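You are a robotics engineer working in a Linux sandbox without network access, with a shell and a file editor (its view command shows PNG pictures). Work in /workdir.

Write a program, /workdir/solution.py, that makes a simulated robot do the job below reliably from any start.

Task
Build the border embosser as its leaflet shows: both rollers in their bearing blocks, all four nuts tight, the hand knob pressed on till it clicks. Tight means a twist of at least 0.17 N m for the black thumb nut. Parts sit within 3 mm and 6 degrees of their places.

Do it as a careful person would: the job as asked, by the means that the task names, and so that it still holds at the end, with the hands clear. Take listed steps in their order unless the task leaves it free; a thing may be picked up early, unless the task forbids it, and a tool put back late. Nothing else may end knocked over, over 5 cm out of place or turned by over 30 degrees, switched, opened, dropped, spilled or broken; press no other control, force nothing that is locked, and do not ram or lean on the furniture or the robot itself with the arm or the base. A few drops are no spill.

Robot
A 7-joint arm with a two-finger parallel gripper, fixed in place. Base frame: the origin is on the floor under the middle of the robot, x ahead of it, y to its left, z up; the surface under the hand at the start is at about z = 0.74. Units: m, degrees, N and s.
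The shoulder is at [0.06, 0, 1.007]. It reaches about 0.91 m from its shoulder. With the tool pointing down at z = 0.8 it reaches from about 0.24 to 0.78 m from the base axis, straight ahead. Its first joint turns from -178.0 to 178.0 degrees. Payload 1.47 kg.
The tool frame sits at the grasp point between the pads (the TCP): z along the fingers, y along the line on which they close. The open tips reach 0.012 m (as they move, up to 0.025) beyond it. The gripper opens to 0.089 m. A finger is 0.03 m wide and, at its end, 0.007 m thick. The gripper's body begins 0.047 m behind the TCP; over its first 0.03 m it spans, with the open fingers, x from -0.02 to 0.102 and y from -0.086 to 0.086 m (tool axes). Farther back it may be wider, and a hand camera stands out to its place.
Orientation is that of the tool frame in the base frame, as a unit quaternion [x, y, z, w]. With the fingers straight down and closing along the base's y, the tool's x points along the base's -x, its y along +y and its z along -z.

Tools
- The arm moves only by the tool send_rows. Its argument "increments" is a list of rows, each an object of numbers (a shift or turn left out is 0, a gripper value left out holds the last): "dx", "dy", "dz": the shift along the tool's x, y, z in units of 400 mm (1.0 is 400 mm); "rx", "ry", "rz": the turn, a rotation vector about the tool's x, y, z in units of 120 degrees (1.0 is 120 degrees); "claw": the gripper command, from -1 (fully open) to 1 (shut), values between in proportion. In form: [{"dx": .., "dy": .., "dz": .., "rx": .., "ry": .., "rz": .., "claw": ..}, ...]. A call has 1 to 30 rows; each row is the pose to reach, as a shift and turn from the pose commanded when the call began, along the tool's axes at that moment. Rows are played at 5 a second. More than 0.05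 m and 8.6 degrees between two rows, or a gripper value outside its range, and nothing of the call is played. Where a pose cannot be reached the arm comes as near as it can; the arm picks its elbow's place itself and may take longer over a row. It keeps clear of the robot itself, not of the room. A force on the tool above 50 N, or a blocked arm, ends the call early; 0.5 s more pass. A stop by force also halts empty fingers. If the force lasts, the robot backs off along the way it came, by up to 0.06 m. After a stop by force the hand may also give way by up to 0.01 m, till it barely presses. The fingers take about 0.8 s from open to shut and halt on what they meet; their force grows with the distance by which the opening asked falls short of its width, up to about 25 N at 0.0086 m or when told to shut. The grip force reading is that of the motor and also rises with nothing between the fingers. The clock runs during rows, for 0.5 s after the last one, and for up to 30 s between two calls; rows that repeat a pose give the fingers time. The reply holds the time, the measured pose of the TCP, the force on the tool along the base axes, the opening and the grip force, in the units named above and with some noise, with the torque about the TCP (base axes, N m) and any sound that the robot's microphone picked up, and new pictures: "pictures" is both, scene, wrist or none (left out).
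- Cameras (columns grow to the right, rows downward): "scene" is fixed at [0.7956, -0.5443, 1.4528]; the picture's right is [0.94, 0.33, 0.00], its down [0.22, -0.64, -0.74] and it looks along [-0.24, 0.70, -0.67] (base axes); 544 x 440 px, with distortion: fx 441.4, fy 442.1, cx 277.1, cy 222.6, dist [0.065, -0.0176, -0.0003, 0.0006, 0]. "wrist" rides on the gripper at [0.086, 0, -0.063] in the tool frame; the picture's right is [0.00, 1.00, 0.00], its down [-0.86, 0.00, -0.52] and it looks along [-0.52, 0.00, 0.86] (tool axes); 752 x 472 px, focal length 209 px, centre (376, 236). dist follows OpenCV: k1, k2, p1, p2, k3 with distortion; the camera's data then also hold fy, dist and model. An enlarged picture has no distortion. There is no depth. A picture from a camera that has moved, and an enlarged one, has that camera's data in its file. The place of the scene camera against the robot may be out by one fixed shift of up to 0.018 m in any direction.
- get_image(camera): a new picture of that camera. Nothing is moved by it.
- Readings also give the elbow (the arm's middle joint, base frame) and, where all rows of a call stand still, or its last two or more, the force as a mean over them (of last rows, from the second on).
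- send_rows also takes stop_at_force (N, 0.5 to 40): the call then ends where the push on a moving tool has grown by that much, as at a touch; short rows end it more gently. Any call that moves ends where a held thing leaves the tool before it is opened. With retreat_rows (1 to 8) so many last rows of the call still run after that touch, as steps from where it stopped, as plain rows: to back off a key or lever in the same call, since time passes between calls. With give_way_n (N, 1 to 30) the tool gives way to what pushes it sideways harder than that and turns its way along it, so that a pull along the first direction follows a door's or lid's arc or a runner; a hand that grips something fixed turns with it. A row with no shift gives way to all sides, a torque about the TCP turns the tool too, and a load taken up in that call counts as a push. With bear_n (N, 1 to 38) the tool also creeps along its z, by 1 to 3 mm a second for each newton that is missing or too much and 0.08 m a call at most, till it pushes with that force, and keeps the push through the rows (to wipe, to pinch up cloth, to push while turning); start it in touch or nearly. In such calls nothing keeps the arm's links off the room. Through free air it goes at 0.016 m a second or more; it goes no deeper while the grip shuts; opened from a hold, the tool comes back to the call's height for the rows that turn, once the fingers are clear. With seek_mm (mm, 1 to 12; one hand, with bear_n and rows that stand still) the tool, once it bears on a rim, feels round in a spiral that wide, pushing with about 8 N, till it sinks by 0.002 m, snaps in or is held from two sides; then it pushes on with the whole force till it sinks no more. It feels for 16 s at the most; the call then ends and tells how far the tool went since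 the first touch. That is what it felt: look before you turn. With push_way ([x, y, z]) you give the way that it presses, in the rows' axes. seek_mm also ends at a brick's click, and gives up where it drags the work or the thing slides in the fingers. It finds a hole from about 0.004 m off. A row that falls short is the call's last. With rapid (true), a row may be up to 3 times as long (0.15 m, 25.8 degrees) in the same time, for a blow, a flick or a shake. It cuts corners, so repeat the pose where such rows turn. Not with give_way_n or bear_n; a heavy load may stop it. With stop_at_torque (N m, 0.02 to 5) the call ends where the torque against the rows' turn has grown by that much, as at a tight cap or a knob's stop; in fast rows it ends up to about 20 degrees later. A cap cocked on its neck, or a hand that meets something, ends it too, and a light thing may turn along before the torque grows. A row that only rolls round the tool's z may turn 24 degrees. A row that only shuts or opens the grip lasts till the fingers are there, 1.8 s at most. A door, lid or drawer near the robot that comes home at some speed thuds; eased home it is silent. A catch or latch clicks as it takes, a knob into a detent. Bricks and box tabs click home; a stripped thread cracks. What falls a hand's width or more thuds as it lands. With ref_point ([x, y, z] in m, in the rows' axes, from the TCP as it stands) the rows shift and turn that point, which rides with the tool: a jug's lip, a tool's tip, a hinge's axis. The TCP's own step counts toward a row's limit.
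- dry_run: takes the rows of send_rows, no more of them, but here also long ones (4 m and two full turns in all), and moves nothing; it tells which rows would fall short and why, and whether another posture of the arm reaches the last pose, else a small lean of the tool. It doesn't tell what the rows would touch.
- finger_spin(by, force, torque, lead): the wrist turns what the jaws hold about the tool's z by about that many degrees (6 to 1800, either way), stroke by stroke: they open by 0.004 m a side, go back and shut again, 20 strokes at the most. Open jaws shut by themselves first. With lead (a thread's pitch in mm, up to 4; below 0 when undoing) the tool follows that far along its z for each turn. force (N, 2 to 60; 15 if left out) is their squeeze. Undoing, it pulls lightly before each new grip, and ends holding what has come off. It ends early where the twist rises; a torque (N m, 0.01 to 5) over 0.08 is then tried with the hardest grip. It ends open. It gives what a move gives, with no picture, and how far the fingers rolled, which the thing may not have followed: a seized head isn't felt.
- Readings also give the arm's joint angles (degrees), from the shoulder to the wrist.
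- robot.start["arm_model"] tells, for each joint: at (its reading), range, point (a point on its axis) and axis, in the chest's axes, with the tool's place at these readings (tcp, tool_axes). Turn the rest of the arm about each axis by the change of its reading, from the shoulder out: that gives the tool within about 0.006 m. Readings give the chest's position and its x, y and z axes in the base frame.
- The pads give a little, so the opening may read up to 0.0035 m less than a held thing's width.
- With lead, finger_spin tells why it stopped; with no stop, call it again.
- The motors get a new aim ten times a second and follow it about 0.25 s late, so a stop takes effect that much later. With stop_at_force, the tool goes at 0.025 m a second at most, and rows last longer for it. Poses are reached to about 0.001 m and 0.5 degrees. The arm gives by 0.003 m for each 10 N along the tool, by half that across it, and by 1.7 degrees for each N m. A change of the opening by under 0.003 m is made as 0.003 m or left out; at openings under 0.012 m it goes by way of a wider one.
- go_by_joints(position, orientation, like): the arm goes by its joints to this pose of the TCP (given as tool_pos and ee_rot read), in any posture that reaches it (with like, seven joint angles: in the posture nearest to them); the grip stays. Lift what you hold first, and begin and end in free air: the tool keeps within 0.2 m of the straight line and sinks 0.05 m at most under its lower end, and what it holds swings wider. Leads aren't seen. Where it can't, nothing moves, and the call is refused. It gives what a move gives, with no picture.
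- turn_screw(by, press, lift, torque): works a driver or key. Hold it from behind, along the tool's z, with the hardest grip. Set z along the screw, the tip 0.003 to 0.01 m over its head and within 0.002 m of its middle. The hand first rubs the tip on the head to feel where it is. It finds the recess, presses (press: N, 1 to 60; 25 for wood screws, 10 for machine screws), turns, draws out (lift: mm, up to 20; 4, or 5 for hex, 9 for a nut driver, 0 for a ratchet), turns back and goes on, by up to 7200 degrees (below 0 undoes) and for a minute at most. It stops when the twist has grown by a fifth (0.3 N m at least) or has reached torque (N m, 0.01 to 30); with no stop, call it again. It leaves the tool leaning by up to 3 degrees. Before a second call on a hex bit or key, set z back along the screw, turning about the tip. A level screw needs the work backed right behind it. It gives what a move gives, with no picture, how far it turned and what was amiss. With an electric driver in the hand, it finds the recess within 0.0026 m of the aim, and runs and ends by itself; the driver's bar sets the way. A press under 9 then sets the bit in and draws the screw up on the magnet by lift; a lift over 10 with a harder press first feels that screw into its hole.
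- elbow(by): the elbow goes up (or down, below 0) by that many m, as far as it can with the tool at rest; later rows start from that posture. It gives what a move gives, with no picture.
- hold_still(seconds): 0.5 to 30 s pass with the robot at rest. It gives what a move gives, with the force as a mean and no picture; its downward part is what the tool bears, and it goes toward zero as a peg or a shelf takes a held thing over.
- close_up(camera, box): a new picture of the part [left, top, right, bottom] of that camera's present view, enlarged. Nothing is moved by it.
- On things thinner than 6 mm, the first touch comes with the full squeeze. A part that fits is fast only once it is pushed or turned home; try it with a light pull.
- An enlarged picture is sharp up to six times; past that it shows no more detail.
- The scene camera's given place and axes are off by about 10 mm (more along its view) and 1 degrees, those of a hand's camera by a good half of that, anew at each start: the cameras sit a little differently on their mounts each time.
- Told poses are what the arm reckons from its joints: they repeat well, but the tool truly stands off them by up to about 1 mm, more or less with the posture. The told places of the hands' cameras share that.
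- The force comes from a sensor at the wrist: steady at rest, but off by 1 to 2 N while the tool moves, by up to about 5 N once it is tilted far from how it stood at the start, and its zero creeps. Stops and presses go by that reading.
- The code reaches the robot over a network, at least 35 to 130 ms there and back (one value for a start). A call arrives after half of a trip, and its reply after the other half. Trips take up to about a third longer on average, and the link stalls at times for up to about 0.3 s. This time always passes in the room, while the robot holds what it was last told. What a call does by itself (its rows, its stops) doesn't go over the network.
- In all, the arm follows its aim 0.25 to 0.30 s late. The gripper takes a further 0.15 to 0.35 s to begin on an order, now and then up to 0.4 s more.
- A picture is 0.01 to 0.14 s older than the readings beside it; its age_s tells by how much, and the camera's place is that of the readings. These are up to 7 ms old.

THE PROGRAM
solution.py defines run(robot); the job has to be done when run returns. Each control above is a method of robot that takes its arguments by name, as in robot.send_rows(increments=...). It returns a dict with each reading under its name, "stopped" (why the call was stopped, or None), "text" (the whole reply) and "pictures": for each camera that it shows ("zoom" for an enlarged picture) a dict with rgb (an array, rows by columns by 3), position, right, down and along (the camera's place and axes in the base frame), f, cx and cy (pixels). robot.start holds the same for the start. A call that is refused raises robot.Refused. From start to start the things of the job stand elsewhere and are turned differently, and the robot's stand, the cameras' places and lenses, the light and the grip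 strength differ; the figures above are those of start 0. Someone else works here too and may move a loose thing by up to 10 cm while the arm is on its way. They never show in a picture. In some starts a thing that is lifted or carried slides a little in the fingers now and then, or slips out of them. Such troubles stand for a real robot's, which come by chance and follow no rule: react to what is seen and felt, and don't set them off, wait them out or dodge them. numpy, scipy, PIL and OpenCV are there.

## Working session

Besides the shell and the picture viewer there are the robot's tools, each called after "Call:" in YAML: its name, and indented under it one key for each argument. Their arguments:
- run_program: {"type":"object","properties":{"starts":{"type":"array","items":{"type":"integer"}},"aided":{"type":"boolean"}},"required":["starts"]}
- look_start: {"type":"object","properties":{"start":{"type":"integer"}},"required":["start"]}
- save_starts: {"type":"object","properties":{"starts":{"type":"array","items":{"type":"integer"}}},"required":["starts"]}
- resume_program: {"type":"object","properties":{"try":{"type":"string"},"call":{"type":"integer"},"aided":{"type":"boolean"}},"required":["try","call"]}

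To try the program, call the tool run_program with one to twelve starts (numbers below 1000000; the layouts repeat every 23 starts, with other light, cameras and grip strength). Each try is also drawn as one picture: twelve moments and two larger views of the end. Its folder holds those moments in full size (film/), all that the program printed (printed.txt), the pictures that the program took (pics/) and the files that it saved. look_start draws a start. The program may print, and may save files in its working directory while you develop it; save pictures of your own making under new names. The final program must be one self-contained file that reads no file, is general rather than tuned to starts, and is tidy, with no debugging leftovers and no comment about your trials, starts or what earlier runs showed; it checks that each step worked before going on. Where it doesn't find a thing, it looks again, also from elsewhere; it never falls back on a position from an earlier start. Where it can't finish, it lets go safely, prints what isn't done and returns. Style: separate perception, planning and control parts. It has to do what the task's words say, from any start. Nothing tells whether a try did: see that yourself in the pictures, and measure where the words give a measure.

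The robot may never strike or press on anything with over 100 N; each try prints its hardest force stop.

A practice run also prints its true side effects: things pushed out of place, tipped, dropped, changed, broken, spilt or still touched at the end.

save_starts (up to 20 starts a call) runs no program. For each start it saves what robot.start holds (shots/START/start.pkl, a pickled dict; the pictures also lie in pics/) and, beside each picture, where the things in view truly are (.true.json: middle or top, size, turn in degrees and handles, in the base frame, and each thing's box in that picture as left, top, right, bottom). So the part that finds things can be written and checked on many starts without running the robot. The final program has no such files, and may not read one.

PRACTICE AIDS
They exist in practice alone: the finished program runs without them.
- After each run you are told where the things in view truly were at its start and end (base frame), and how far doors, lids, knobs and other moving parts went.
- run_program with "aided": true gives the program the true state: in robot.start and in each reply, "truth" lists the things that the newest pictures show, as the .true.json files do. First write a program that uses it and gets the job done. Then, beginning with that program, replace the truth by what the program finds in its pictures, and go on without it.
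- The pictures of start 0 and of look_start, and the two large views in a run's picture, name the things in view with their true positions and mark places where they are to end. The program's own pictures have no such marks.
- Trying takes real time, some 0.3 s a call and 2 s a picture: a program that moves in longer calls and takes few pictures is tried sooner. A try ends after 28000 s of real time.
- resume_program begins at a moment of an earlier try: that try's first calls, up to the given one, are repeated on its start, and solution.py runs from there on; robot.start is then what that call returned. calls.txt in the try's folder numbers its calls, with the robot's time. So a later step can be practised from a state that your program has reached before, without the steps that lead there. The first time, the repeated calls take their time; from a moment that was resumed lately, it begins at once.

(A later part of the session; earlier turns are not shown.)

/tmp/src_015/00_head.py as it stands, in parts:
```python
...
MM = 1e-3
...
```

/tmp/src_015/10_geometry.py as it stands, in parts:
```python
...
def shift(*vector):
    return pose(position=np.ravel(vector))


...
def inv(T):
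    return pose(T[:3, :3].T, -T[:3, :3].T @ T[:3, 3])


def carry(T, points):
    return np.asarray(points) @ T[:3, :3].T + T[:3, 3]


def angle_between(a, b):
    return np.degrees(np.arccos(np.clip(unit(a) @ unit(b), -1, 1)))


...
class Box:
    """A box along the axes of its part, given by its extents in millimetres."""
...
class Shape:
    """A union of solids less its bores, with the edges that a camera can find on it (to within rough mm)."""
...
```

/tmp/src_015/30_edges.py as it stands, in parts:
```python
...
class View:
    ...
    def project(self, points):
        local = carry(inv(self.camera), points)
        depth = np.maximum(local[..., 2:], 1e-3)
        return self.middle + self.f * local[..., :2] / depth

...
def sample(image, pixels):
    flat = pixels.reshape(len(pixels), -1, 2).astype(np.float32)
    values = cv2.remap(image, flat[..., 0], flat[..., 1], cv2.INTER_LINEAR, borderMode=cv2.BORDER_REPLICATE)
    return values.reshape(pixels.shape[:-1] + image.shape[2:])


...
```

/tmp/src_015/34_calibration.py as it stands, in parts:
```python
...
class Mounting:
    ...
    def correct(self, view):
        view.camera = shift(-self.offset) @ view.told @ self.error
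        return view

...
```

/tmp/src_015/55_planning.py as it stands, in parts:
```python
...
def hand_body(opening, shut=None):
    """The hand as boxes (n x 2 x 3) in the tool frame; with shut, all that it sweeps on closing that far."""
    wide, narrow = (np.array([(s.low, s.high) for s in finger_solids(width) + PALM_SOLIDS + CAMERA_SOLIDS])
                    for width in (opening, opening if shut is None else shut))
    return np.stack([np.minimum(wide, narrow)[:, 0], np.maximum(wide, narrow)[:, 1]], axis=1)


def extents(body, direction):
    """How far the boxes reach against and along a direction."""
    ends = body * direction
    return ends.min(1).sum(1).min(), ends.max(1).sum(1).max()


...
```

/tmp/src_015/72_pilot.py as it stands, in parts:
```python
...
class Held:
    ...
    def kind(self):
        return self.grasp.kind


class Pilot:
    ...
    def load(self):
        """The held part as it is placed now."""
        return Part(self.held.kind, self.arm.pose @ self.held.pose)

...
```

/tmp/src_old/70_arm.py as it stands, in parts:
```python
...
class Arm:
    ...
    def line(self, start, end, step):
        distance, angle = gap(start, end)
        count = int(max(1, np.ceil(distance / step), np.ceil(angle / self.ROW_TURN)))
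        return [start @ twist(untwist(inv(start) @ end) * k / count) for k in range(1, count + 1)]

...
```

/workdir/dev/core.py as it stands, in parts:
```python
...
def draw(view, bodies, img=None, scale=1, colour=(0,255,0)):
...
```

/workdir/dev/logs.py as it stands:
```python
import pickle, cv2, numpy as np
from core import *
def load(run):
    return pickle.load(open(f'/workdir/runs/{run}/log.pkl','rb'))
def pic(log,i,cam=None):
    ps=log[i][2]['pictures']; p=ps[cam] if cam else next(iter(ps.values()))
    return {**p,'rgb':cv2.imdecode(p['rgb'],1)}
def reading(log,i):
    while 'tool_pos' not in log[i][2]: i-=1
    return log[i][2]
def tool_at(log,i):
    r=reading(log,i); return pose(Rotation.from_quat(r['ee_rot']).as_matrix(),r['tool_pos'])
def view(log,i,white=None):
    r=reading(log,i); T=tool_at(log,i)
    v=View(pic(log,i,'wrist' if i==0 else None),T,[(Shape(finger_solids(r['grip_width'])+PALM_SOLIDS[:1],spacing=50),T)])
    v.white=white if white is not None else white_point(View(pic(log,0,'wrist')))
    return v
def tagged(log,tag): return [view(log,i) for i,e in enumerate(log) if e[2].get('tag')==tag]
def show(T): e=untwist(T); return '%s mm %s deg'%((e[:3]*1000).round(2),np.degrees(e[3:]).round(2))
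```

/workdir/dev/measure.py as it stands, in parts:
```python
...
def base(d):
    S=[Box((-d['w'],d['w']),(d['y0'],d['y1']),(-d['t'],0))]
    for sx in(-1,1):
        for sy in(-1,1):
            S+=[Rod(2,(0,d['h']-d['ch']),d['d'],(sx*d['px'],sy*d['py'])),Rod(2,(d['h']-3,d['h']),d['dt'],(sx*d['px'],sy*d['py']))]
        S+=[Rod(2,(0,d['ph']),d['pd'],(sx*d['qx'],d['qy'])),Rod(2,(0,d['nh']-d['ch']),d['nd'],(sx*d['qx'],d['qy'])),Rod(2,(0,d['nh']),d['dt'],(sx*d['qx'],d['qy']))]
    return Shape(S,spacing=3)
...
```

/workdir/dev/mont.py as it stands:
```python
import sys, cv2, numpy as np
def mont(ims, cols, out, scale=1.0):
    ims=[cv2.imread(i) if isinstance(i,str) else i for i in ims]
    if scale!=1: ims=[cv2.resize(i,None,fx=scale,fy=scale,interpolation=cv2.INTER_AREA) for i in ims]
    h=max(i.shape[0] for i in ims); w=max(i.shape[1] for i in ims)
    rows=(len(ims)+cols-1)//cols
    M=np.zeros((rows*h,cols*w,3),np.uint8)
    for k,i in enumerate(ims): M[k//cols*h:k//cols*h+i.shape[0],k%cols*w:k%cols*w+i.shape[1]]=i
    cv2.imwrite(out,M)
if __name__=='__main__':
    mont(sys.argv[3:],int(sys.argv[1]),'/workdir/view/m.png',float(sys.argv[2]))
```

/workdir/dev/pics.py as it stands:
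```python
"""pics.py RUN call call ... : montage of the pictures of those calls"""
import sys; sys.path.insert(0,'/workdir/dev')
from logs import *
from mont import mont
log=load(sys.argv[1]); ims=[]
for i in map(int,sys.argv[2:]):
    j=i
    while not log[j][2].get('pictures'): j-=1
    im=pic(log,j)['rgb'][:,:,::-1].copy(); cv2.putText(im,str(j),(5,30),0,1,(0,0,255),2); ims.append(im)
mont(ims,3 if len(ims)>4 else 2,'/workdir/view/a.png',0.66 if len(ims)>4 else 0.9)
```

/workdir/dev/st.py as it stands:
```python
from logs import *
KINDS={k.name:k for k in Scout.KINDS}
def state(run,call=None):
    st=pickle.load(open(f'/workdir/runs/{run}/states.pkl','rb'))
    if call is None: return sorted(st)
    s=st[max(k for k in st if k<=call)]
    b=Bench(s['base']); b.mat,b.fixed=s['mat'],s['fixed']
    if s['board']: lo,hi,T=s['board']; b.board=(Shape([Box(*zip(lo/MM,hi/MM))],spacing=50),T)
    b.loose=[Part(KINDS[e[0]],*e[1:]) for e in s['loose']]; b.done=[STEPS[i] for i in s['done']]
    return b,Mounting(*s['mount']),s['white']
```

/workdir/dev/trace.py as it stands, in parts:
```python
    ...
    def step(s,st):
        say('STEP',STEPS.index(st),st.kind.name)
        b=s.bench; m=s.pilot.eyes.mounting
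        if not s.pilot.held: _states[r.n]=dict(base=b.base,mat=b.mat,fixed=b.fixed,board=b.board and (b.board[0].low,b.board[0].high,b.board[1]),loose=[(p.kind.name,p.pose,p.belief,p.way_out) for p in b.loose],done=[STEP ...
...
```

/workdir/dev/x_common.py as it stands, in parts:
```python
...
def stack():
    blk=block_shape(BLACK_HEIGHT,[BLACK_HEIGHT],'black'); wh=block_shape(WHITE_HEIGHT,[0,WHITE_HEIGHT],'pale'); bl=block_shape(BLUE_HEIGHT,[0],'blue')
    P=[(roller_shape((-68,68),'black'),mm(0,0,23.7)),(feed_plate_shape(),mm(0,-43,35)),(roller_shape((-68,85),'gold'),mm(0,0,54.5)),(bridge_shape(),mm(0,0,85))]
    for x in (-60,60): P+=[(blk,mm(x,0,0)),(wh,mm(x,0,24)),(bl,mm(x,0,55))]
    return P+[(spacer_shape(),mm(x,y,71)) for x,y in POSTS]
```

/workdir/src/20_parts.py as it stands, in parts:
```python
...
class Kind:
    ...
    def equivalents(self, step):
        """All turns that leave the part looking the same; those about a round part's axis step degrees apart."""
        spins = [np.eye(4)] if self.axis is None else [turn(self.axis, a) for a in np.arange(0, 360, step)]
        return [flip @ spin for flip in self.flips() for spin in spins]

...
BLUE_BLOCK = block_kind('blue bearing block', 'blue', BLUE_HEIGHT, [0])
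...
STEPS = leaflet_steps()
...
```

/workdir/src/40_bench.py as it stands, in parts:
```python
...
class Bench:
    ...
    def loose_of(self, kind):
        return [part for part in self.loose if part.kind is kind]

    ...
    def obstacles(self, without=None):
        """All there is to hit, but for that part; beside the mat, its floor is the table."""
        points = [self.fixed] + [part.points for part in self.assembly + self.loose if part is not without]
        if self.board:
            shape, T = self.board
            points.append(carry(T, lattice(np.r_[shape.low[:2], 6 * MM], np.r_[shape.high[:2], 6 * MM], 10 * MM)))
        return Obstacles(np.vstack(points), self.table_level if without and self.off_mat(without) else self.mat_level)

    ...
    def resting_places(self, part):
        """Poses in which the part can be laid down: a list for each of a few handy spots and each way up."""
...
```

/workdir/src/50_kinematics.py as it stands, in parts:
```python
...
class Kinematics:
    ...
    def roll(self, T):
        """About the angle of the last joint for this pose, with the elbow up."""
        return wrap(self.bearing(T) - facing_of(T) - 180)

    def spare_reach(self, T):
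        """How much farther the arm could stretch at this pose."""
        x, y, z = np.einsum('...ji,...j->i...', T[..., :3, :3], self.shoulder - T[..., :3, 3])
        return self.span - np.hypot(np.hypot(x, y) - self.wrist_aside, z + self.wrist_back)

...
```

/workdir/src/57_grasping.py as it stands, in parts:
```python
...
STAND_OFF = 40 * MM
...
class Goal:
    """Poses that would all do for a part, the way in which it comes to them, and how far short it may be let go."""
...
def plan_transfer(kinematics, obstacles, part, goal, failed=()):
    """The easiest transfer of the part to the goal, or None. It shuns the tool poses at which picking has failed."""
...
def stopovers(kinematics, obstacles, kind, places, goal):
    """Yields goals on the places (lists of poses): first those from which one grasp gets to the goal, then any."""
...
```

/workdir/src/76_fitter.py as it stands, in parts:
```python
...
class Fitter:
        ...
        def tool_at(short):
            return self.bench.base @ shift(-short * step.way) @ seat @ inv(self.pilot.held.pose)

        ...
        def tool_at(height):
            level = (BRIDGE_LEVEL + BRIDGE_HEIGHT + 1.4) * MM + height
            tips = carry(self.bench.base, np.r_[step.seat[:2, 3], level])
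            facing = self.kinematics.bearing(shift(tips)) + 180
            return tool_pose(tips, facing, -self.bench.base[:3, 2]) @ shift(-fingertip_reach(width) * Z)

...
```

```bash
cd /workdir; for s in 10 11 12 13 14 15 16 17 18; do grep -B3 "SEEK from" runs/017_start$s/trace.txt | grep -E "stop:|SEEK|in hand" | sed -E 's/stopped in row ([0-9]+):.*\| heard/row \1/' | cut -c1-120 | tr '\n' ' ' | sed -E 's/ +/ /g; s/(SEEK from [^]]*\])/\1\n/g' | sed "s/^/$s /"; echo; done | grep SEEK; cat runs/017_start21/trace.txt | grep -v turned | sed -n '/STEP 7/,$p' | cut -c1-170 | head -70
```

```text
10  367 778 in hand [-0.3 0.5 -0.4] [1.2 1. 0. ] [ 0. 0.1 -0.4] 0.91 373 786 stop: row 6 None F [-0.8 1.9 -0.1] w 0.0243 374 788 SEEK from [ 59.8 28.4 103.7]
11  327 549 in hand [-0.3 -0.2 -0.4] [ 0.1 -0.4 0. ] [-0.4 -0.3 -0.4] 0.76 332 557 stop: row 2 None F [ 0.2 0.5 -1.3] w 0.0239 333 558 SEEK from [-0.4 0.2 92.4]
12  120 215 in hand [ 0.6 -0. 0.5] [ 0. -0.1 -0.1] [ 0.6 -0. 0.5] 0.86 127 226 stop: row 11 None F [0.3 0. 0.7] w 0.016 128 228 SEEK from [-60.2 0.9 27.6]
12  209 374 in hand [-0.4 0.3 0.7] [-0.1 0.6 0.1] [-0.2 0.4 0.7] 0.89 214 382 stop: row 3 None F [ 0. -0.1 0.4] w 0.078 215 383 SEEK from [60.1 0.3 91.1]
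12  272 493 in hand [-0.5 0. -0.1] [-0.1 0.3 -0. ] [-0.4 0.1 -0.1] 0.95 278 502 stop: row 6 None F [ 0.2 -0.4 0.7] w 0.0144 279 504 SEEK from [-60. 28.2 103.1]
13  198 339 in hand [-0.5 0.3 -0.1] [ 0.2 -0. 0.2] [-0.5 0.2 -0.1] 0.87 204 346 stop: row 3 None F [ 0.2 -0.2 0.1] w 0.016 205 347 SEEK from [-59.9 -0.2 91.8]
13  220 386 in hand [ 0.2 -0.2 -0.1] [-0.2 -0.1 -0.1] [ 0.2 -0.1 -0.1] 0.89 227 397 stop: row 3 None F [ 0.6 -0.4 -0.4] w 0.016 228 398 SEEK from [60.1 0.1 91.8]
13  264 470 in hand [-0. 0.4 -0.3] [ 0.2 0.2 -0. ] [ 0. 0.3 -0.3] 0.92 271 480 stop: row 3 None F [ 0.7 -0.5 0. ] w 0.0156 272 482 SEEK from [60.1 27.7 92.4]
13  288 513 in hand [0.5 0.2 0. ] [-0. 0.2 0. ] [0.6 0.2 0. ] 0.95 295 523 stop: row 3 None F [ 0.5 -0.9 0.8] w 0.0144 296 524 SEEK from [-59.9 28. 91.7]
13  333 594 in hand [1.2 0.2 1.3] [-0.1 0. -0. ] [1.2 0.2 1.3] 0.79 339 602 stop: row 6 None F [ 0.5 -0.8 -1.6] w 0.0239 340 604 SEEK from [ 0.1 0.3 101.9]
14  243 389 in hand [-0.7 0.4 0.5] [0.2 0.1 0. ] [-0.7 0.3 0.5] 0.93 248 396 stop: row 3 None F [-0.4 -0.4 -0.7] w 0.0145 249 398 SEEK from [60.3 28.1 91. ]
14  366 758 in hand [-0. 0.8 0.3] [ 0.8 0.7 -0. ] [0.2 0.5 0.3] 0.90 372 767 stop: row 6 None F [ 0.2 -0.8 -0.1] w 0.0244 373 768 SEEK from [ 60.2 28.1 102.8]
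15  274 453 in hand [ 0.2 -0. 0.4] [-0.6 0.6 0. ] [0.5 0.2 0.4] 0.94 281 464 stop: row 3 None F [-0.7 -0.2 0.1] w 0.0152 282 466 SEEK from [-59.7 28.6 91.8]
16  39 98 in hand [0.1 0.3 0.3] [ 0.1 -0.1 0.1] [0. 0.2 0.3] 0.89 46 106 stop: row 3 None F [-0.2 -0.2 -0.2] w 0.016 47 108 SEEK from [-60. 0.4 91.9]
16  62 148 in hand [0.7 0.1 2.4] [ 0.1 -0. 0.1] [0.7 0.1 2.4] 0.89 69 157 stop: row 3 None F [-0.3 0.1 -0.1] w 0.016 70 158 SEEK from [60.4 0.2 91.3]
16  213 398 in hand [-0.5 0.3 -1.5] [0.5 0.7 0.4] [-0.2 -0.1 -1.2] 0.88 218 407 stop: row 6 None F [0.6 0.5 0.1] w 0.016 219 409 SEEK from [59.4 0.6 66.1]
16  379 848 in hand [-0.3 -0.3 -0.4] [-1.1 0.4 -0. ] [-0.2 0.1 -0.4] 0.91 385 857 stop: row 4 None F [ 0.2 0. -0.1] w 0.0244 386 858 SEEK from [ 60.1 27.8 104.7]
17  215 360 in hand [0.3 0.1 0.5] [-0.3 0.1 0. ] [0.3 0.2 0.5] 0.86 222 370 stop: row 3 None F [0.2 0. 0. ] w 0.0159 223 371 SEEK from [60.3 0.4 91.9]
17  276 473 in hand [-0.1 -0. -0.3] [-0.2 0.2 -0. ] [ 0. 0. -0.3] 0.93 282 482 stop: row 6 None F [-0.1 -0.1 -0.4] w 0.0151 283 483 SEEK from [-59.7 28.4 103.1]
17  321 558 in hand [0. 0.3 0.8] [-0.2 -0.2 -0.2] [-0. 0.3 0.8] 0.74 328 568 stop: row 3 None F [-0.4 -0.4 -1.3] w 0.0241 329 570 SEEK from [ 0.6 0.4 91.1]
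18  183 312 in hand [0.1 0. 0.7] [-0.2 -0.4 0. ] [-0. 0.1 0.7] 0.88 190 321 stop: row 3 None F [-0.6 -0.1 -0.3] w 0.016 191 322 SEEK from [-59.6 0.1 91.4]
18  235 470 in hand [-2.1 0.5 -0.1] [0.9 4.4 0.3] [-1.1 0.2 0.7] 0.97 242 482 stop: row 4 None F [-0.4 0.3 -0.4] w 0.0779 243 483 SEEK from [60. 0.6 84.4]
18  359 677 in hand [-0.3 0.5 0.1] [ 0.8 0.5 -0. ] [-0.1 0.3 0.1] 0.92 365 686 stop: row 6 None F [-0.7 -0.5 0.1] w 0.0248 366 687 SEEK from [-60.4 -27.8 103.7]
 180    317 STEP 7 blue bearing block
 180    317    take [-166.  -85.   -6.] cost 10 lean 0/0 roll -44/-2 [ 0.  0. 29.]
 182    325    look_again ('0.90', '[0.1 0.3 0.1] [-0.  -0.  -0.1]')
 186    332    held w 15.8 [0.1 0.2 0. ]
 189    336       base [ 0.2 -0.1 -0.4] [-0.1  0.1 -0.2] 0.84 z 760.2
 189    336    in hand [-0.9  0.2 -0.1] [ 0.1 -0.2  0.1] [-1.   0.2 -0.1] 0.90
 196    345       stop: stopped in row 3: the force on the tool changed by as much as was asked; the commanded pose now lies on the ro | heard None F [-0.1 -0.1  0.2] w 0
 197    346    SEEK from [-59.8  -0.2  91.6]
 198    365    SEEK to [-60.2  -0.9  64.6] 1, 0.1141, 1.2519] joints allow a turn about the tool's z of: [210.0, -210.0] the tool went since the first touch: [-0.002, -0.
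 198    365    inserted [0.2 0.9 9.6] [-0.9  1.2  1.3] [ 0.6  -1.32  6.93] [ 41.9  24.4   1.9 104.2  -2.3  50.4  -0.9]
 203    370       base [ 0.2 -0.8 -0.2] [ 0.2 -0.3  0.7] 0.79 z 760.0
 203    370    seat ('0.83', '[-0.5  0.5  0.7] [0.3 0.7 0. ]')
 203    370 STEP 8 blue bearing block
 203    370    take [-231.  206.  -11.] cost 150 lean 70/70 roll 39/-105 [-5.  0. 20.]
 205    376    look_again ('0.96', '[1.1 0.1 0.7] [-0.   0.   0.2]')
 208    382    look_again ('0.96', '[-0.2 -0.  -0.2] [-0. -0. -0.]')
 210    385       stop: stopped in row 4: the force on the tool changed by as much as was asked; the commanded pose now lies on the ro | heard None F [ 0.  -1.1  0.5] w 0
 212    388 !! take Setback the fingers met something beside the blue bearing block
 212    388 STEP 8 blue bearing block
 212    388    !! nudge blue bearing block
 212    388 !! carry_out Setback the blue bearing block could not be taken as it lay
 212    388 STEP 8 blue bearing block
 217    398    stock [('blue ', 0.87, [-232.0, 207.0, -12.0], 0)]
 217    398    !! nudge blue bearing block
 217    398 !! carry_out Setback the blue bearing block could not be taken as it lay
 217    398 STEP 8 blue bearing block
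 221    409    stock [('blue ', 0.87, [-232.0, 206.0, -11.0], 0)]
 221    409    !! nudge blue bearing block
 221    409 !! carry_out Setback the blue bearing block could not be taken as it lay
 221    409 STEP 8 blue bearing block
 225    420    stock [('blue ', 0.86, [-232.0, 207.0, -11.0], 0)]
 225    420    !! nudge blue bearing block
 225    420 !! carry_out Setback the blue bearing block could not be taken as it lay
 225    420 STEP 8 blue bearing block
 229    432    stock [('blue ', 0.87, [-232.0, 207.0, -11.0], 0)]
 229    432    !! nudge blue bearing block
 229    432 !! carry_out Setback the blue bearing block could not be taken as it lay
 229    432 STEP 8 blue bearing block
 233    443    stock [('blue ', 0.87, [-232.0, 207.0, -12.0], 0)]
 233    443    !! nudge blue bearing block
 233    443 !! carry_out Setback the blue bearing block could not be taken as it lay
 233    443 STEP 8 blue bearing block
 237    455    stock [('blue ', 0.87, [-232.0, 206.0, -12.0], 0)]
 237    455    !! nudge blue bearing block
 237    455 !! carry_out Setback the blue bearing block could not be taken as it lay
 237    455 STEP 8 blue bearing block
 241    466    stock [('blue ', 0.87, [-232.0, 206.0, -10.0], 0)]
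 241    466    !! nudge blue bearing block
 241    466 !! carry_out Setback the blue bearing block could not be taken as it lay
 241    466 STEP 8 blue bearing block
 245    479    stock [('blue ', 0.86, [-232.0, 207.0, -11.0], 0)]
 245    479    !! nudge blue bearing block
 245    479 !! carry_out Setback the blue bearing block could not be taken as it lay
```

```bash
cd /workdir; ls runs/017_start21/film; cd dev; python3 - <<'P'
from st import *
log=load('017_start21')
for i in (207,209,210,211):
    r=log[i][2]; T=tool_at(log,i)
    print(i,log[i][0],r['tool_pos'],r['ft_force'],r['moment'],r['joint angles'],r['elbow'],r['grip_width'])
    print(T[:3,:3].round(2))
    body=hand_body(r['grip_width'])
    print([round((T[2,3]+extents(b[None],T[2,:3])[0])*1000) for b in body])
print(log[210][2]['text'])
b,m,w=state('017_start21',203); print(b.table_level, b.board[1], b.board[0].low,b.board[0].high)
log=load('017_start18')
P
grep -v turned ../runs/017_start18/trace.txt | sed -n '/STEP 8/,/STEP 9/p' | cut -c1-150; python3 pics.py 017_start21 205 208 215 217
```

```text
00_0s.png
01_18s.png
02_43s.png
03_92s.png
04_123s.png
05_147s.png
06_188s.png
07_223s.png
08_281s.png
09_329s.png
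10_429s.png
11_488s.png
207 send_rows [0.452, 0.6401, 0.7735] [-0.2, -0.9, 0.3] [0.03, 0.07, 0.12] [70.5, 59.0, -2.7, 79.1, -104.6, 48.0, 137.5] [0.1548, 0.2609, 1.1129] 0.0842
[[ 0.33  0.3   0.9 ]
 [ 0.1  -0.95  0.29]
 [ 0.94 -0.   -0.34]]
[755, 763, 767, 777, 755, 763, 767, 777, 771, 762, 808, 830]
209 send_rows [0.4517, 0.6401, 0.7734] [-0.1, -0.9, 0.3] [0.02, 0.07, 0.12] [70.5, 59.0, -2.7, 79.1, -104.6, 48.0, 137.5] [0.1548, 0.2609, 1.1129] 0.0842
[[ 0.33  0.3   0.89]
 [ 0.1  -0.95  0.29]
 [ 0.94 -0.   -0.34]]
[755, 763, 767, 777, 754, 763, 767, 777, 771, 762, 808, 830]
210 send_rows [0.4619, 0.6427, 0.7695] [0.0, -1.1, 0.5] [0.0, 0.08, 0.12] [69.6, 60.6, -2.7, 76.7, -104.5, 47.1, 136.6] [0.16, 0.2629, 1.1049] 0.0842
[[ 0.33  0.3   0.89]
 [ 0.1  -0.95  0.29]
 [ 0.94 -0.   -0.35]]
[751, 759, 763, 774, 751, 759, 763, 773, 767, 759, 804, 826]
211 send_rows [0.4616, 0.6431, 0.7696] [0.1, -0.9, 0.3] [0.01, 0.06, 0.1] [69.6, 60.7, -2.7, 76.6, -104.6, 47.2, 136.7] [0.16, 0.2629, 1.1049] 0.0842
[[ 0.33  0.3   0.89]
 [ 0.1  -0.95  0.29]
 [ 0.94 -0.   -0.34]]
[751, 759, 763, 774, 751, 759, 763, 773, 767, 758, 804, 826]
time_s: 385.2
tool_pos: [0.4619, 0.6427, 0.7695]
ee_rot: [0.81, 0.126, 0.565, -0.088]
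ft_force: [0.0, -1.1, 0.5]
moment: [0.0, 0.08, 0.12]
grip_width: 0.0842
grip_force: 0.0
joint angles: [69.6, 60.6, -2.7, 76.7, -104.5, 47.1, 136.6]
elbow: [0.16, 0.2629, 1.1049]
joints allow a turn about the tool's z of: [40.0, -310.0]
chest position: [-0.0001, 0.0, 1.007]
chest axes: [[1.0, 0.0, 0.0], [0.0, 1.0, 0.0], [0.0, 0.0, 1.0]]
stopped in row 4: the force on the tool changed by as much as was asked; the commanded pose now lies on the row's line, as far along as the tool got
0.7399605913614877 [[ 0.6843  0.3665 -0.6304  0.71  ]
 [-0.7292  0.3439 -0.5916  0.5061]
 [ 0.      0.8645  0.5026  0.9279]
 [ 0.      0.      0.      1.    ]] [-0.2136 -0.2172 -0.003 ] [0.24   0.1193 0.002 ]
 197    346 STEP 8 blue bearing block
 197    346    take [ 70. 102. -12.] cost 97 lean 10/10 roll 76/-1 [26. -4.  8.]
 199    366    look_again ('0.84', '[-0.1 -0.1  0.3] [-0.2  0.   0. ]')
 203    374    held w 16.0 [-0.3  0.1 -0.7]
 203    374    lay_down [-157.  -71.   -6.]
 207    385    take [-165.  -73.   -6.] cost 100 lean 70/20 roll 90/80 [13.  0. 12.]
 209    391    look_again ('0.87', '[ 0.4  0.5 -0.8] [-0.6  0.  -0. ]')
 211    396       stop: stopped in row 8: the force on the tool changed by as much as was asked; the commanded pose now lies on the ro | heard None F 
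 213    399 !! take Setback the fingers met something beside the blue bearing block
 213    399 STEP 8 blue bearing block
 213    399    take [-164.  -72.   -6.] cost 142 lean 20/70 roll -90/-100 [-12.   0.  14.]
 216    409    look_again ('0.89', '[-0.3 -0.2  0.1] [0.3 0.  0. ]')
 216    409 !! take Setback no good hold on the blue bearing block
 216    409 STEP 8 blue bearing block
 216    409    take [-164.  -73.   -6.] cost 30 lean 0/0 roll -0/10 [21.  0.  8.]
 218    432    look_again ('0.81', '[0.5 0.8 0.7] [-0.1 -0.   0. ]')
 222    440    held w 16.0 [-0.2  0.2 -0.5]
 222    440    lay_down [-262.  -85.   -7.]
 226    448    take [-270.  -87.   -7.] cost 104 lean 60/30 roll 100/80 [16.  0. 14.]
 228    455    look_again ('0.86', '[ 0.6 -0.4 -0.8] [-0.5 -0.  -0. ]')
 232    464    held w 77.9 [-0.6 -0.7 -1. ]
 235    470       base [-0.   0.1 -0.2] [-0.1 -0.1 -0.1] 0.83 z 760.4
 235    470    in hand [-2.1  0.5 -0.1] [0.9 4.4 0.3] [-1.1  0.2  0.7] 0.97
 242    482       stop: stopped in row 4: the force on the tool changed by as much as was asked; the commanded pose now lies on the ro | heard None F 
 243    483    SEEK from [60.   0.6 84.4]
 244    488       stop: stopped in row 5: it sank and bears again, or is held from two sides; the commanded pose is now the measured o | heard None F 
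 244    488    SEEK to [59.9 -0.1 55. ] ce the first touch: [-0.0006, -0.0005, -0.0177] chest position: [0.0, -0.0, 1.0072] chest axes: [[1.0, 0.0, 0.
 245    490    inserted [-0.1 -0.2  0. ] [ 0.2 -0.6 -0.6] [-0.35  0.5   0.77] [ 32.7  50.1 -13.4  69.6  41.6  80.4  52.7]
 250    495       base [-0.2 -0.   0.1] [-0. -0.  0.] 0.83 z 760.5
 250    495    seat ('0.90', '[-0.6  0.  -0.3] [ 0.2  0.1 -0.2]')
 250    495 STEP 9 spacer
```

View /workdir/view/a.png

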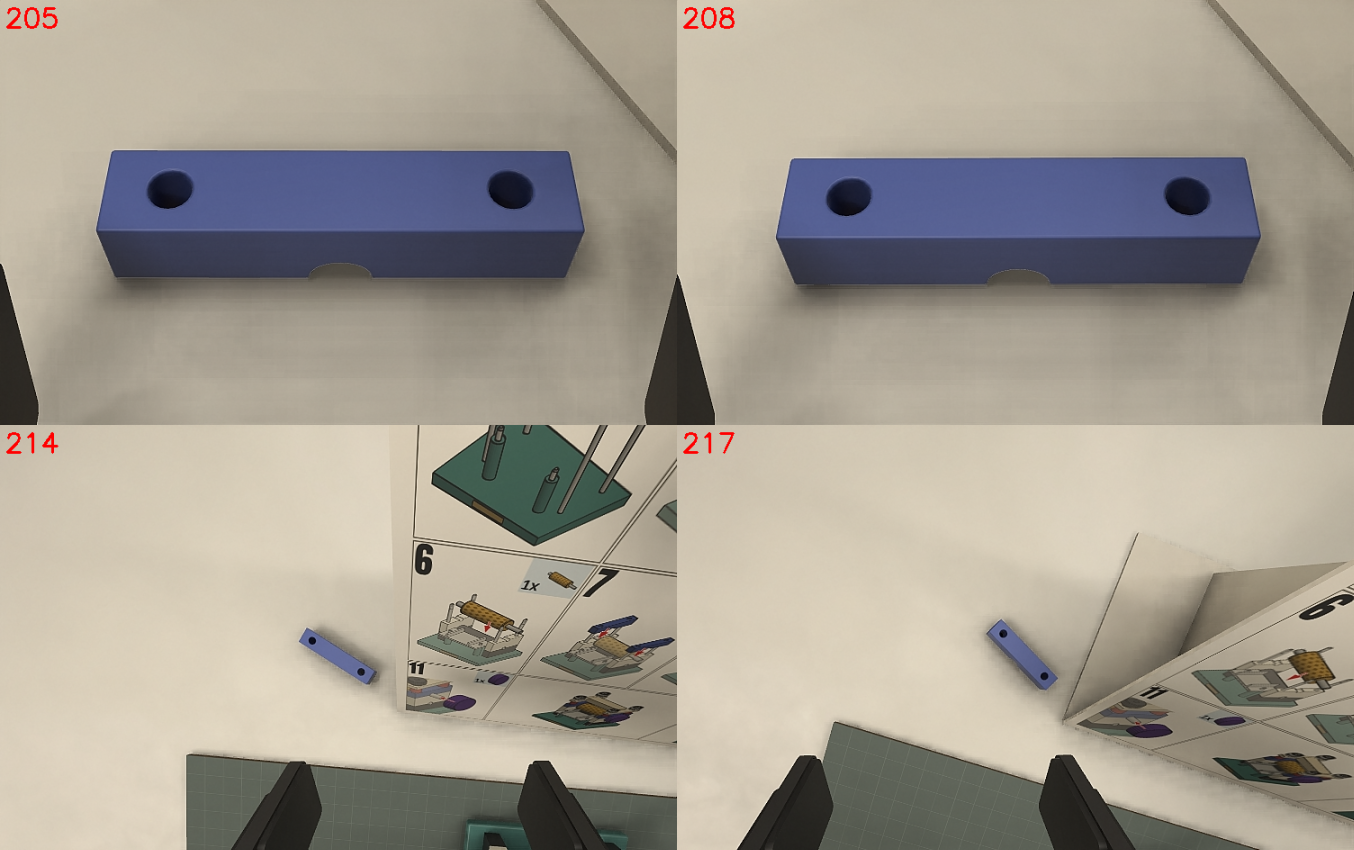

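```bash
cd /workdir; ls shots shots/0 2>/dev/null | head -40; python3 - <<'P'
import json,glob
for f in sorted(glob.glob('/workdir/shots/*/pics/*scene*.true.json'))[:3]:
    d=json.load(open(f)); L=d if isinstance(d,list) else d.get('things',d)
    for t in L:
        if not any(k in str(t.get('name')) for k in ('block','spacer','nut','roller')): print(f.split('/')[3],t)
P
cd dev; python3 - <<'P'
from st import *
for run in ('017_start21','017_start18','017_start12','017_start10','017_start13','017_start20','017_start16'):
    c=state(run)[0]; b,m,w=state(run,c); s,T=b.board
    print(run,(carry(inv(b.base)@T,[[s.low[0],s.low[1],0],[s.high[0],s.low[1],0],[s.low[0],s.high[1],0],[s.high[0],s.high[1],0]])*1000).round().tolist(),((s.high-s.low)*1000).round())
log=load('017_start21'); b,m,w=state('017_start21',203)
ims=[]
for i in (4,6,214,217):
    while not log[i][2].get('pictures'): i-=1
    v=m.correct(view(log,i)); s,T=b.board
    ims.append(draw(v,[(Shape(s.solids,spacing=4),T)]))
from mont import mont
mont(ims,2,'/workdir/view/a.png')
P
```

```text
shots:
0
1
10
11
2
3
4
5
6
7
8
9

shots/0:
pics
start.pkl
0 {'name': 'silver feed plate', 'centre': [0.466, 0.133, 0.761], 'size': [0.098, 0.05, 0.014], 'yaw': 33.0, 'tilt': 13, 'foot_top_z': [0.746, 0.776], 'box': [223, 217, 269, 242]}
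0 {'name': 'cream bridge', 'centre': [0.304, 0.304, 0.762], 'size': [0.138, 0.078, 0.016], 'yaw': -45.0, 'tilt': 0, 'foot_top_z': [0.754, 0.77], 'box': [192, 157, 238, 194]}
1 {'name': 'silver feed plate', 'centre': [0.409, 0.129, 0.759], 'size': [0.098, 0.05, 0.014], 'yaw': 124.0, 'tilt': 7, 'foot_top_z': [0.746, 0.773], 'box': [242, 240, 280, 277]}
1 {'name': 'cream bridge', 'centre': [0.233, 0.304, 0.762], 'size': [0.138, 0.078, 0.016], 'yaw': -45.0, 'tilt': 0, 'foot_top_z': [0.754, 0.77], 'box': [173, 184, 228, 226]}
10 {'name': 'silver feed plate', 'centre': [0.236, 0.32, 0.758], 'size': [0.098, 0.05, 0.014], 'yaw': -29.0, 'tilt': 6, 'foot_top_z': [0.746, 0.771], 'box': [200, 170, 248, 202]}
10 {'name': 'cream bridge', 'centre': [0.127, 0.41, 0.762], 'size': [0.138, 0.078, 0.016], 'yaw': -45.0, 'tilt': 0, 'foot_top_z': [0.754, 0.77], 'box': [154, 127, 215, 177]}
017_start21 [[-193.0, 150.0, -20.0], [261.0, 136.0, -20.0], [-188.0, 319.0, 271.0], [266.0, 304.0, 271.0]] [454. 337.   5.]
017_start18 [[-211.0, 136.0, -20.0], [246.0, 115.0, -20.0], [-203.0, 304.0, 272.0], [253.0, 284.0, 272.0]] [457. 337.   5.]
017_start12 [[-265.0, 96.0, -20.0], [189.0, 120.0, -20.0], [-274.0, 263.0, 269.0], [181.0, 286.0, 269.0]] [455. 334.   5.]
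017_start10 [[-265.0, 136.0, -20.0], [193.0, 143.0, -20.0], [-267.0, 304.0, 269.0], [191.0, 310.0, 268.0]] [458. 334.   5.]
017_start13 [[-157.0, 192.0, -20.0], [294.0, 99.0, -20.0], [-123.0, 359.0, 271.0], [328.0, 265.0, 272.0]] [461. 338.   5.]
017_start20 [[-336.0, 149.0, -19.0], [118.0, 131.0, -20.0], [-329.0, 318.0, 272.0], [125.0, 300.0, 271.0]] [454. 337.   5.]
017_start16 [[-129.0, 171.0, -21.0], [325.0, 105.0, -20.0], [-105.0, 341.0, 272.0], [349.0, 275.0, 273.0]] [459. 340.   5.]
```

View /workdir/view/a.png

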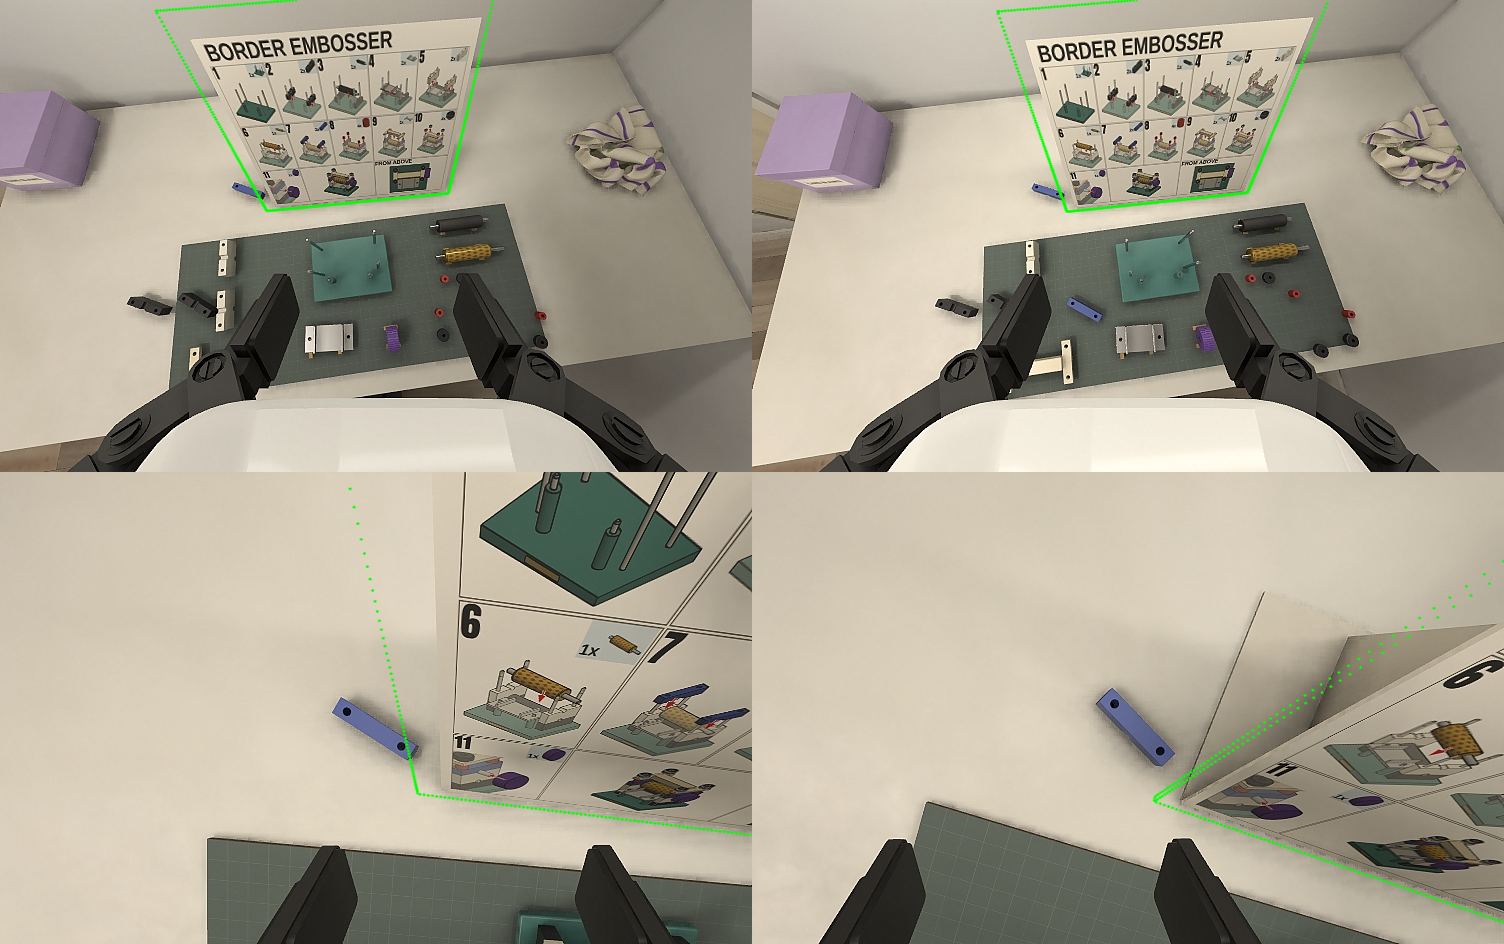

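```bash
cd /workdir/dev; python3 - <<'P'
from st import *
from mont import mont
ims=[]
for run in ('017_start21','017_start18','017_start12','017_start10','017_start13','017_start20','017_start16','017_start15'):
    c=state(run)[0]; b,m,w=state(run,c); s,T=b.board; log=load(run)
    idx=[i for i in range(1,12) if log[i][0]=='get_image'][-2:]
    v=m.correct(view(log,idx[0]))
    # rectify onto the board's plane, 1.2 px/mm
    cx=(s.low[0]+s.high[0])/2
    xs=np.arange(-250,250)/1000+cx; ys=s.low[1]+np.arange(350,-20,-1)/1000
    P=np.stack(np.meshgrid(xs,ys),-1); P=np.concatenate([P,np.zeros_like(P[...,:1])],-1)
    im=sample(v.rgb,v.project(carry(T,P)))[:,:,::-1].copy()
    for x in (-220,-210,-200,200,210,220): cv2.line(im,(250+x,100),(250+x,130),(0,0,255),1); cv2.line(im,(250+x,300),(250+x,320),(0,0,255),1)
    for y in (0,290,300,310): cv2.line(im,(200,350-y),(240,350-y),(0,0,255),1)
    ims.append(im)
mont(ims,3,'/workdir/view/a.png')
P
```

```text
(no output)
```

View /workdir/view/a.png

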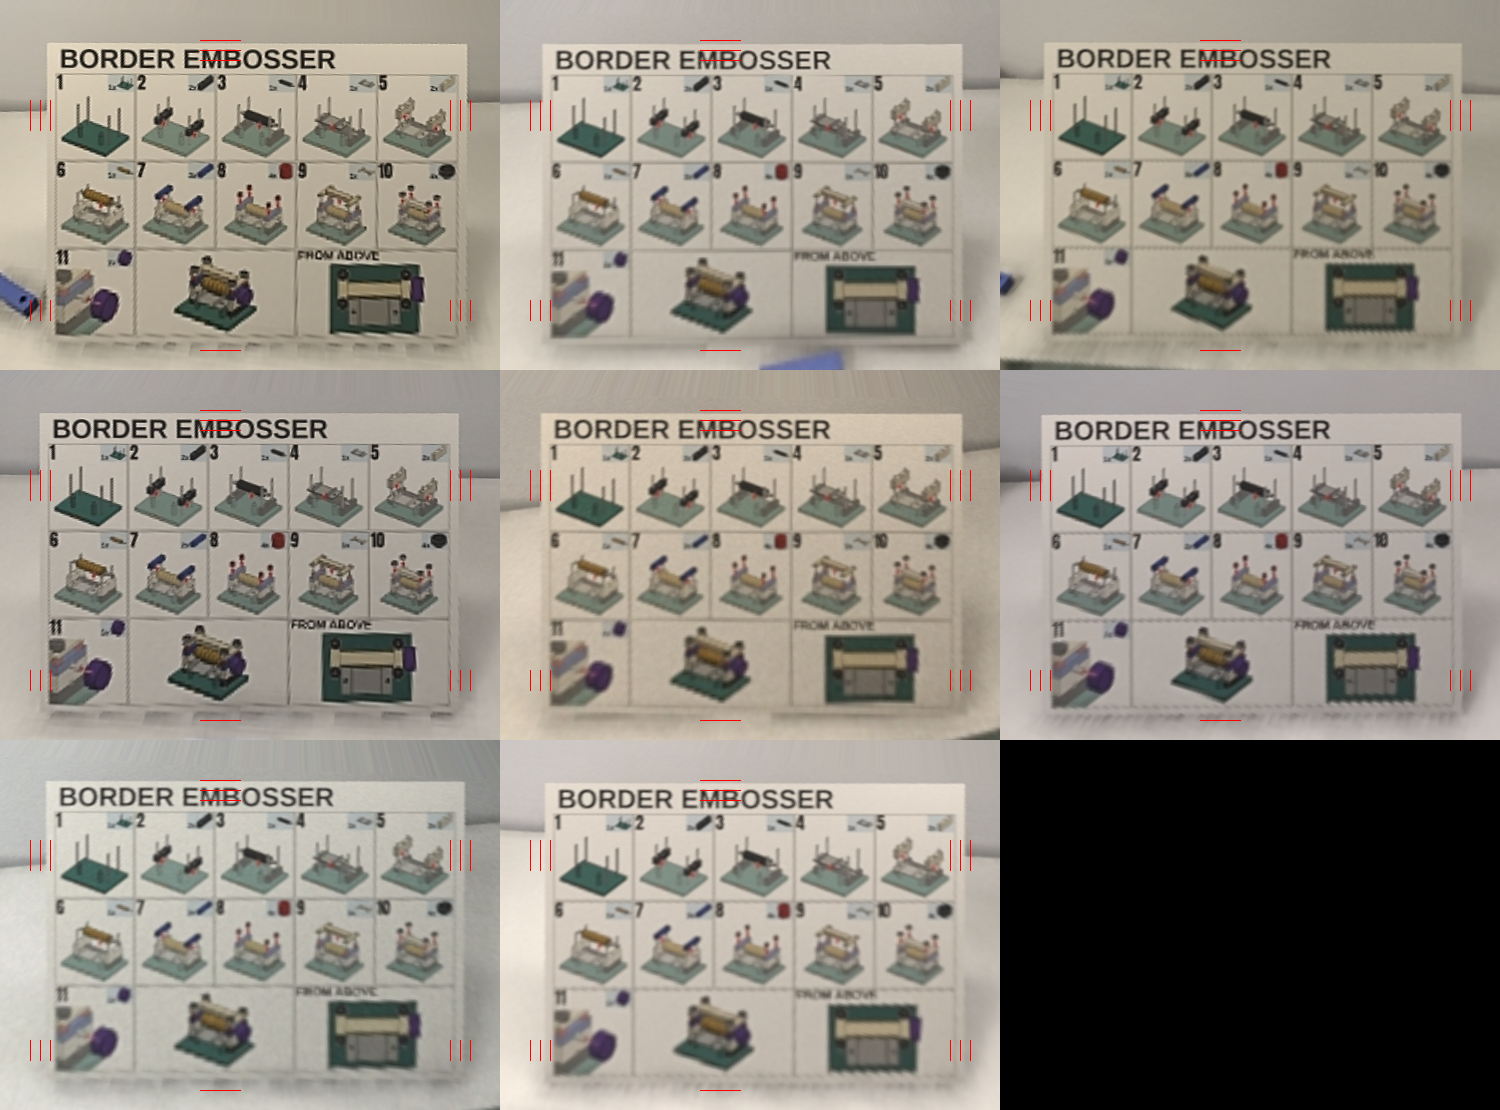

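```bash
cd /workdir/dev; cat t6.py | head -40; python3 - <<'P'
from st import *
import time
log=load('017_start21'); kin=Kinematics(log[0][2])
b,m,w=state('017_start21',203); s,T=b.board
part=b.loose_of(BLUE_BLOCK)[0]; step=STEPS[8]; base=b.base
goal=Goal([base@step.seat@E for E in step.kind.equivalents(15)],base[:3,:3]@step.way,step.fall,base[:3,:3]@step.lead_in)
def tell(t):
    if t is None: print('   None'); return
    a,c=t.pick,t.end@t.grasp.tool
    print('   cost %.0f lean %.0f/%.0f roll %.0f/%.0f spare %.0f'%(t.cost,angle_between(a[:3,2],-Z),angle_between(c[:3,2],-Z),kin.roll(a),kin.roll(c),kin.spare_reach(a)*1000),t.grasp.width,(t.grasp.tool[:3,3]*1000).round(),t.opening)
cx=(s.low[0]+s.high[0])/2/MM+7
for margin in (24,10,4,None):
    b.board=(Shape([Box((cx-210-margin,cx+210+margin),(s.low[1]/MM,s.low[1]/MM+307+margin),(-3,2))],spacing=50),T) if margin else None
    ob=b.obstacles(part); print(margin)
    tell(plan_transfer(kin,ob,part,goal))
    tell(plan_transfer(kin,ob,part,Goal([shift(STAND_OFF*Z)@part.pose],-Z,0)))
    t0=time.time()
    for st in stopovers(kin,ob,part.kind,b.resting_places(part),goal):
        t=plan_transfer(kin,ob,part,st)
        if t: tell(t); break
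    print('   ',time.time()-t0)
P
```

```text
"""Monte Carlo: displace / drop the next part, see whether a plan exists"""
from st import *
import time,sys,collections
rng=np.random.default_rng(int(sys.argv[1])); N=int(sys.argv[2])
runs=['014_start3','014_start4','014_start6']+['015_start%d'%s for s in (0,1,2,7,8,9)]
class Stop(Exception): pass
starts={}
for r in runs:
    st=pickle.load(open(f'/workdir/runs/{r}/states.pkl','rb')); starts[r]=next(v['start'] for v in st.values() if v['start'])
tally=collections.Counter()
for n in range(N):
    r=runs[rng.integers(len(runs))]; calls=state(r); b,m,w=state(r,calls[rng.integers(len(calls))])
    K=Kinematics(starts[r]); step=STEPS[len(b.done)]; kind=step.kind
    if not b.loose_of(kind): continue
    part=b.loose_of(kind)[rng.integers(len(b.loose_of(kind)))]; obs=b.obstacles(part)
    for _ in range(200):
        d=rng.uniform(0.0,0.1); a=rng.uniform(0,360); place=part.middle+d*carry(turn(Z,a),X)
        ri=0 if rng.random()<0.5 else rng.integers(len(kind.rests))
        if kind is BRIDGE: ri=0
        place[2]=b.mat_level if b.within_mat(place)>-0.005 else b.table_level
        T=kind.resting(kind.rests[ri],rng.uniform(0,360),place); q=Part(kind,T)
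        room=kind.shape.distance(carry(inv(T),obs.points)).min()
        if room>0 and not b.over_base(q.points).any() and b.before_board(q.points).all() and carry(inv(b.base),place)[1]>-0.27: break
    part.pose=T
    job=Job.__new__(Job); job.pilot=type('P',(),dict(bench=b,kinematics=K,arm=None))(); job.fitter=Fitter(job.pilot,None)
    def take(p,g,t): p.pose=t.end; raise Stop('shift')
    def nudge(p):
        li=min(b.within_mat(p.middle),0.03); o=plan_nudge(K,b.obstacles(p),p,lambda x:b.within_mat(x)>=li)
        raise Stop('nudge %.0f'%(gap(*o)[0]*1000) if o else 'NONE')
    job.fitter.take,job.fitter.nudge=take,nudge
    B=b.base; goal=Goal([B@step.seat@E for E in kind.equivalents(15)],B[:3,:3]@step.way,step.fall,B[:3,:3]@step.lead_in)
    t0=time.time(); res='direct'
    where=(carry(inv(B),part.middle)[:2]*1000).round()
    for k in range(4):
        if job.plans([part],goal): break
        try: job.shift_over(part,goal)
        except Stop as e: res=str(e) if k==0 else res+'+'+str(e)
        if not res.endswith('shift'): break
    tally[res.split()[0]]+=1
    if res not in('direct','shift') or time.time()-t0>60: print(r,len(b.done),kind.name,'rest',ri,where,'r %.2f room %.0f'%(np.hypot(*place[:2]),room*1000),res,'%.0fs'%(time.time()-t0),flush=True)
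24
   cost 150 lean 70/70 roll 39/-105 spare 66 0.078 [-5.  0. 20.] 0.084
   None
   cost 142 lean 70/70 roll 39/87 spare 66 0.078 [ 5.  0. 20.] 0.084
    2.0707602500915527
10
   cost 97 lean 50/50 roll 39/76 spare 58 0.078 [-3.  0. 23.] 0.0889
   cost 109 lean 50/50 roll 39/39 spare 58 0.078 [-3.  0. 23.] 0.0889
   cost 93 lean 50/50 roll 39/27 spare 58 0.078 [ 3.  0. 23.] 0.0889
    1.4037342071533203
4
   cost 85 lean 30/30 roll 39/76 spare 24 0.078 [ 1.  0. 24.] 0.0889
   cost 84 lean 40/40 roll 39/39 spare 44 0.078 [-1.  0. 24.] 0.0889
   cost 82 lean 30/30 roll 39/-33 spare 24 0.078 [ 1.  0. 24.] 0.0889
    1.137115478515625
None
   cost 70 lean 50/50 roll -53/-15 spare 47 0.016 [ 0. 36. 29.] 0.028
   cost 66 lean 40/40 roll -51/-51 spare 24 0.016 [ 0. -5. 30.] 0.028
   cost 54 lean 30/30 roll -51/-34 spare 8 0.016 [ 0.  2. 31.] 0.028
    0.7395238876342773
```

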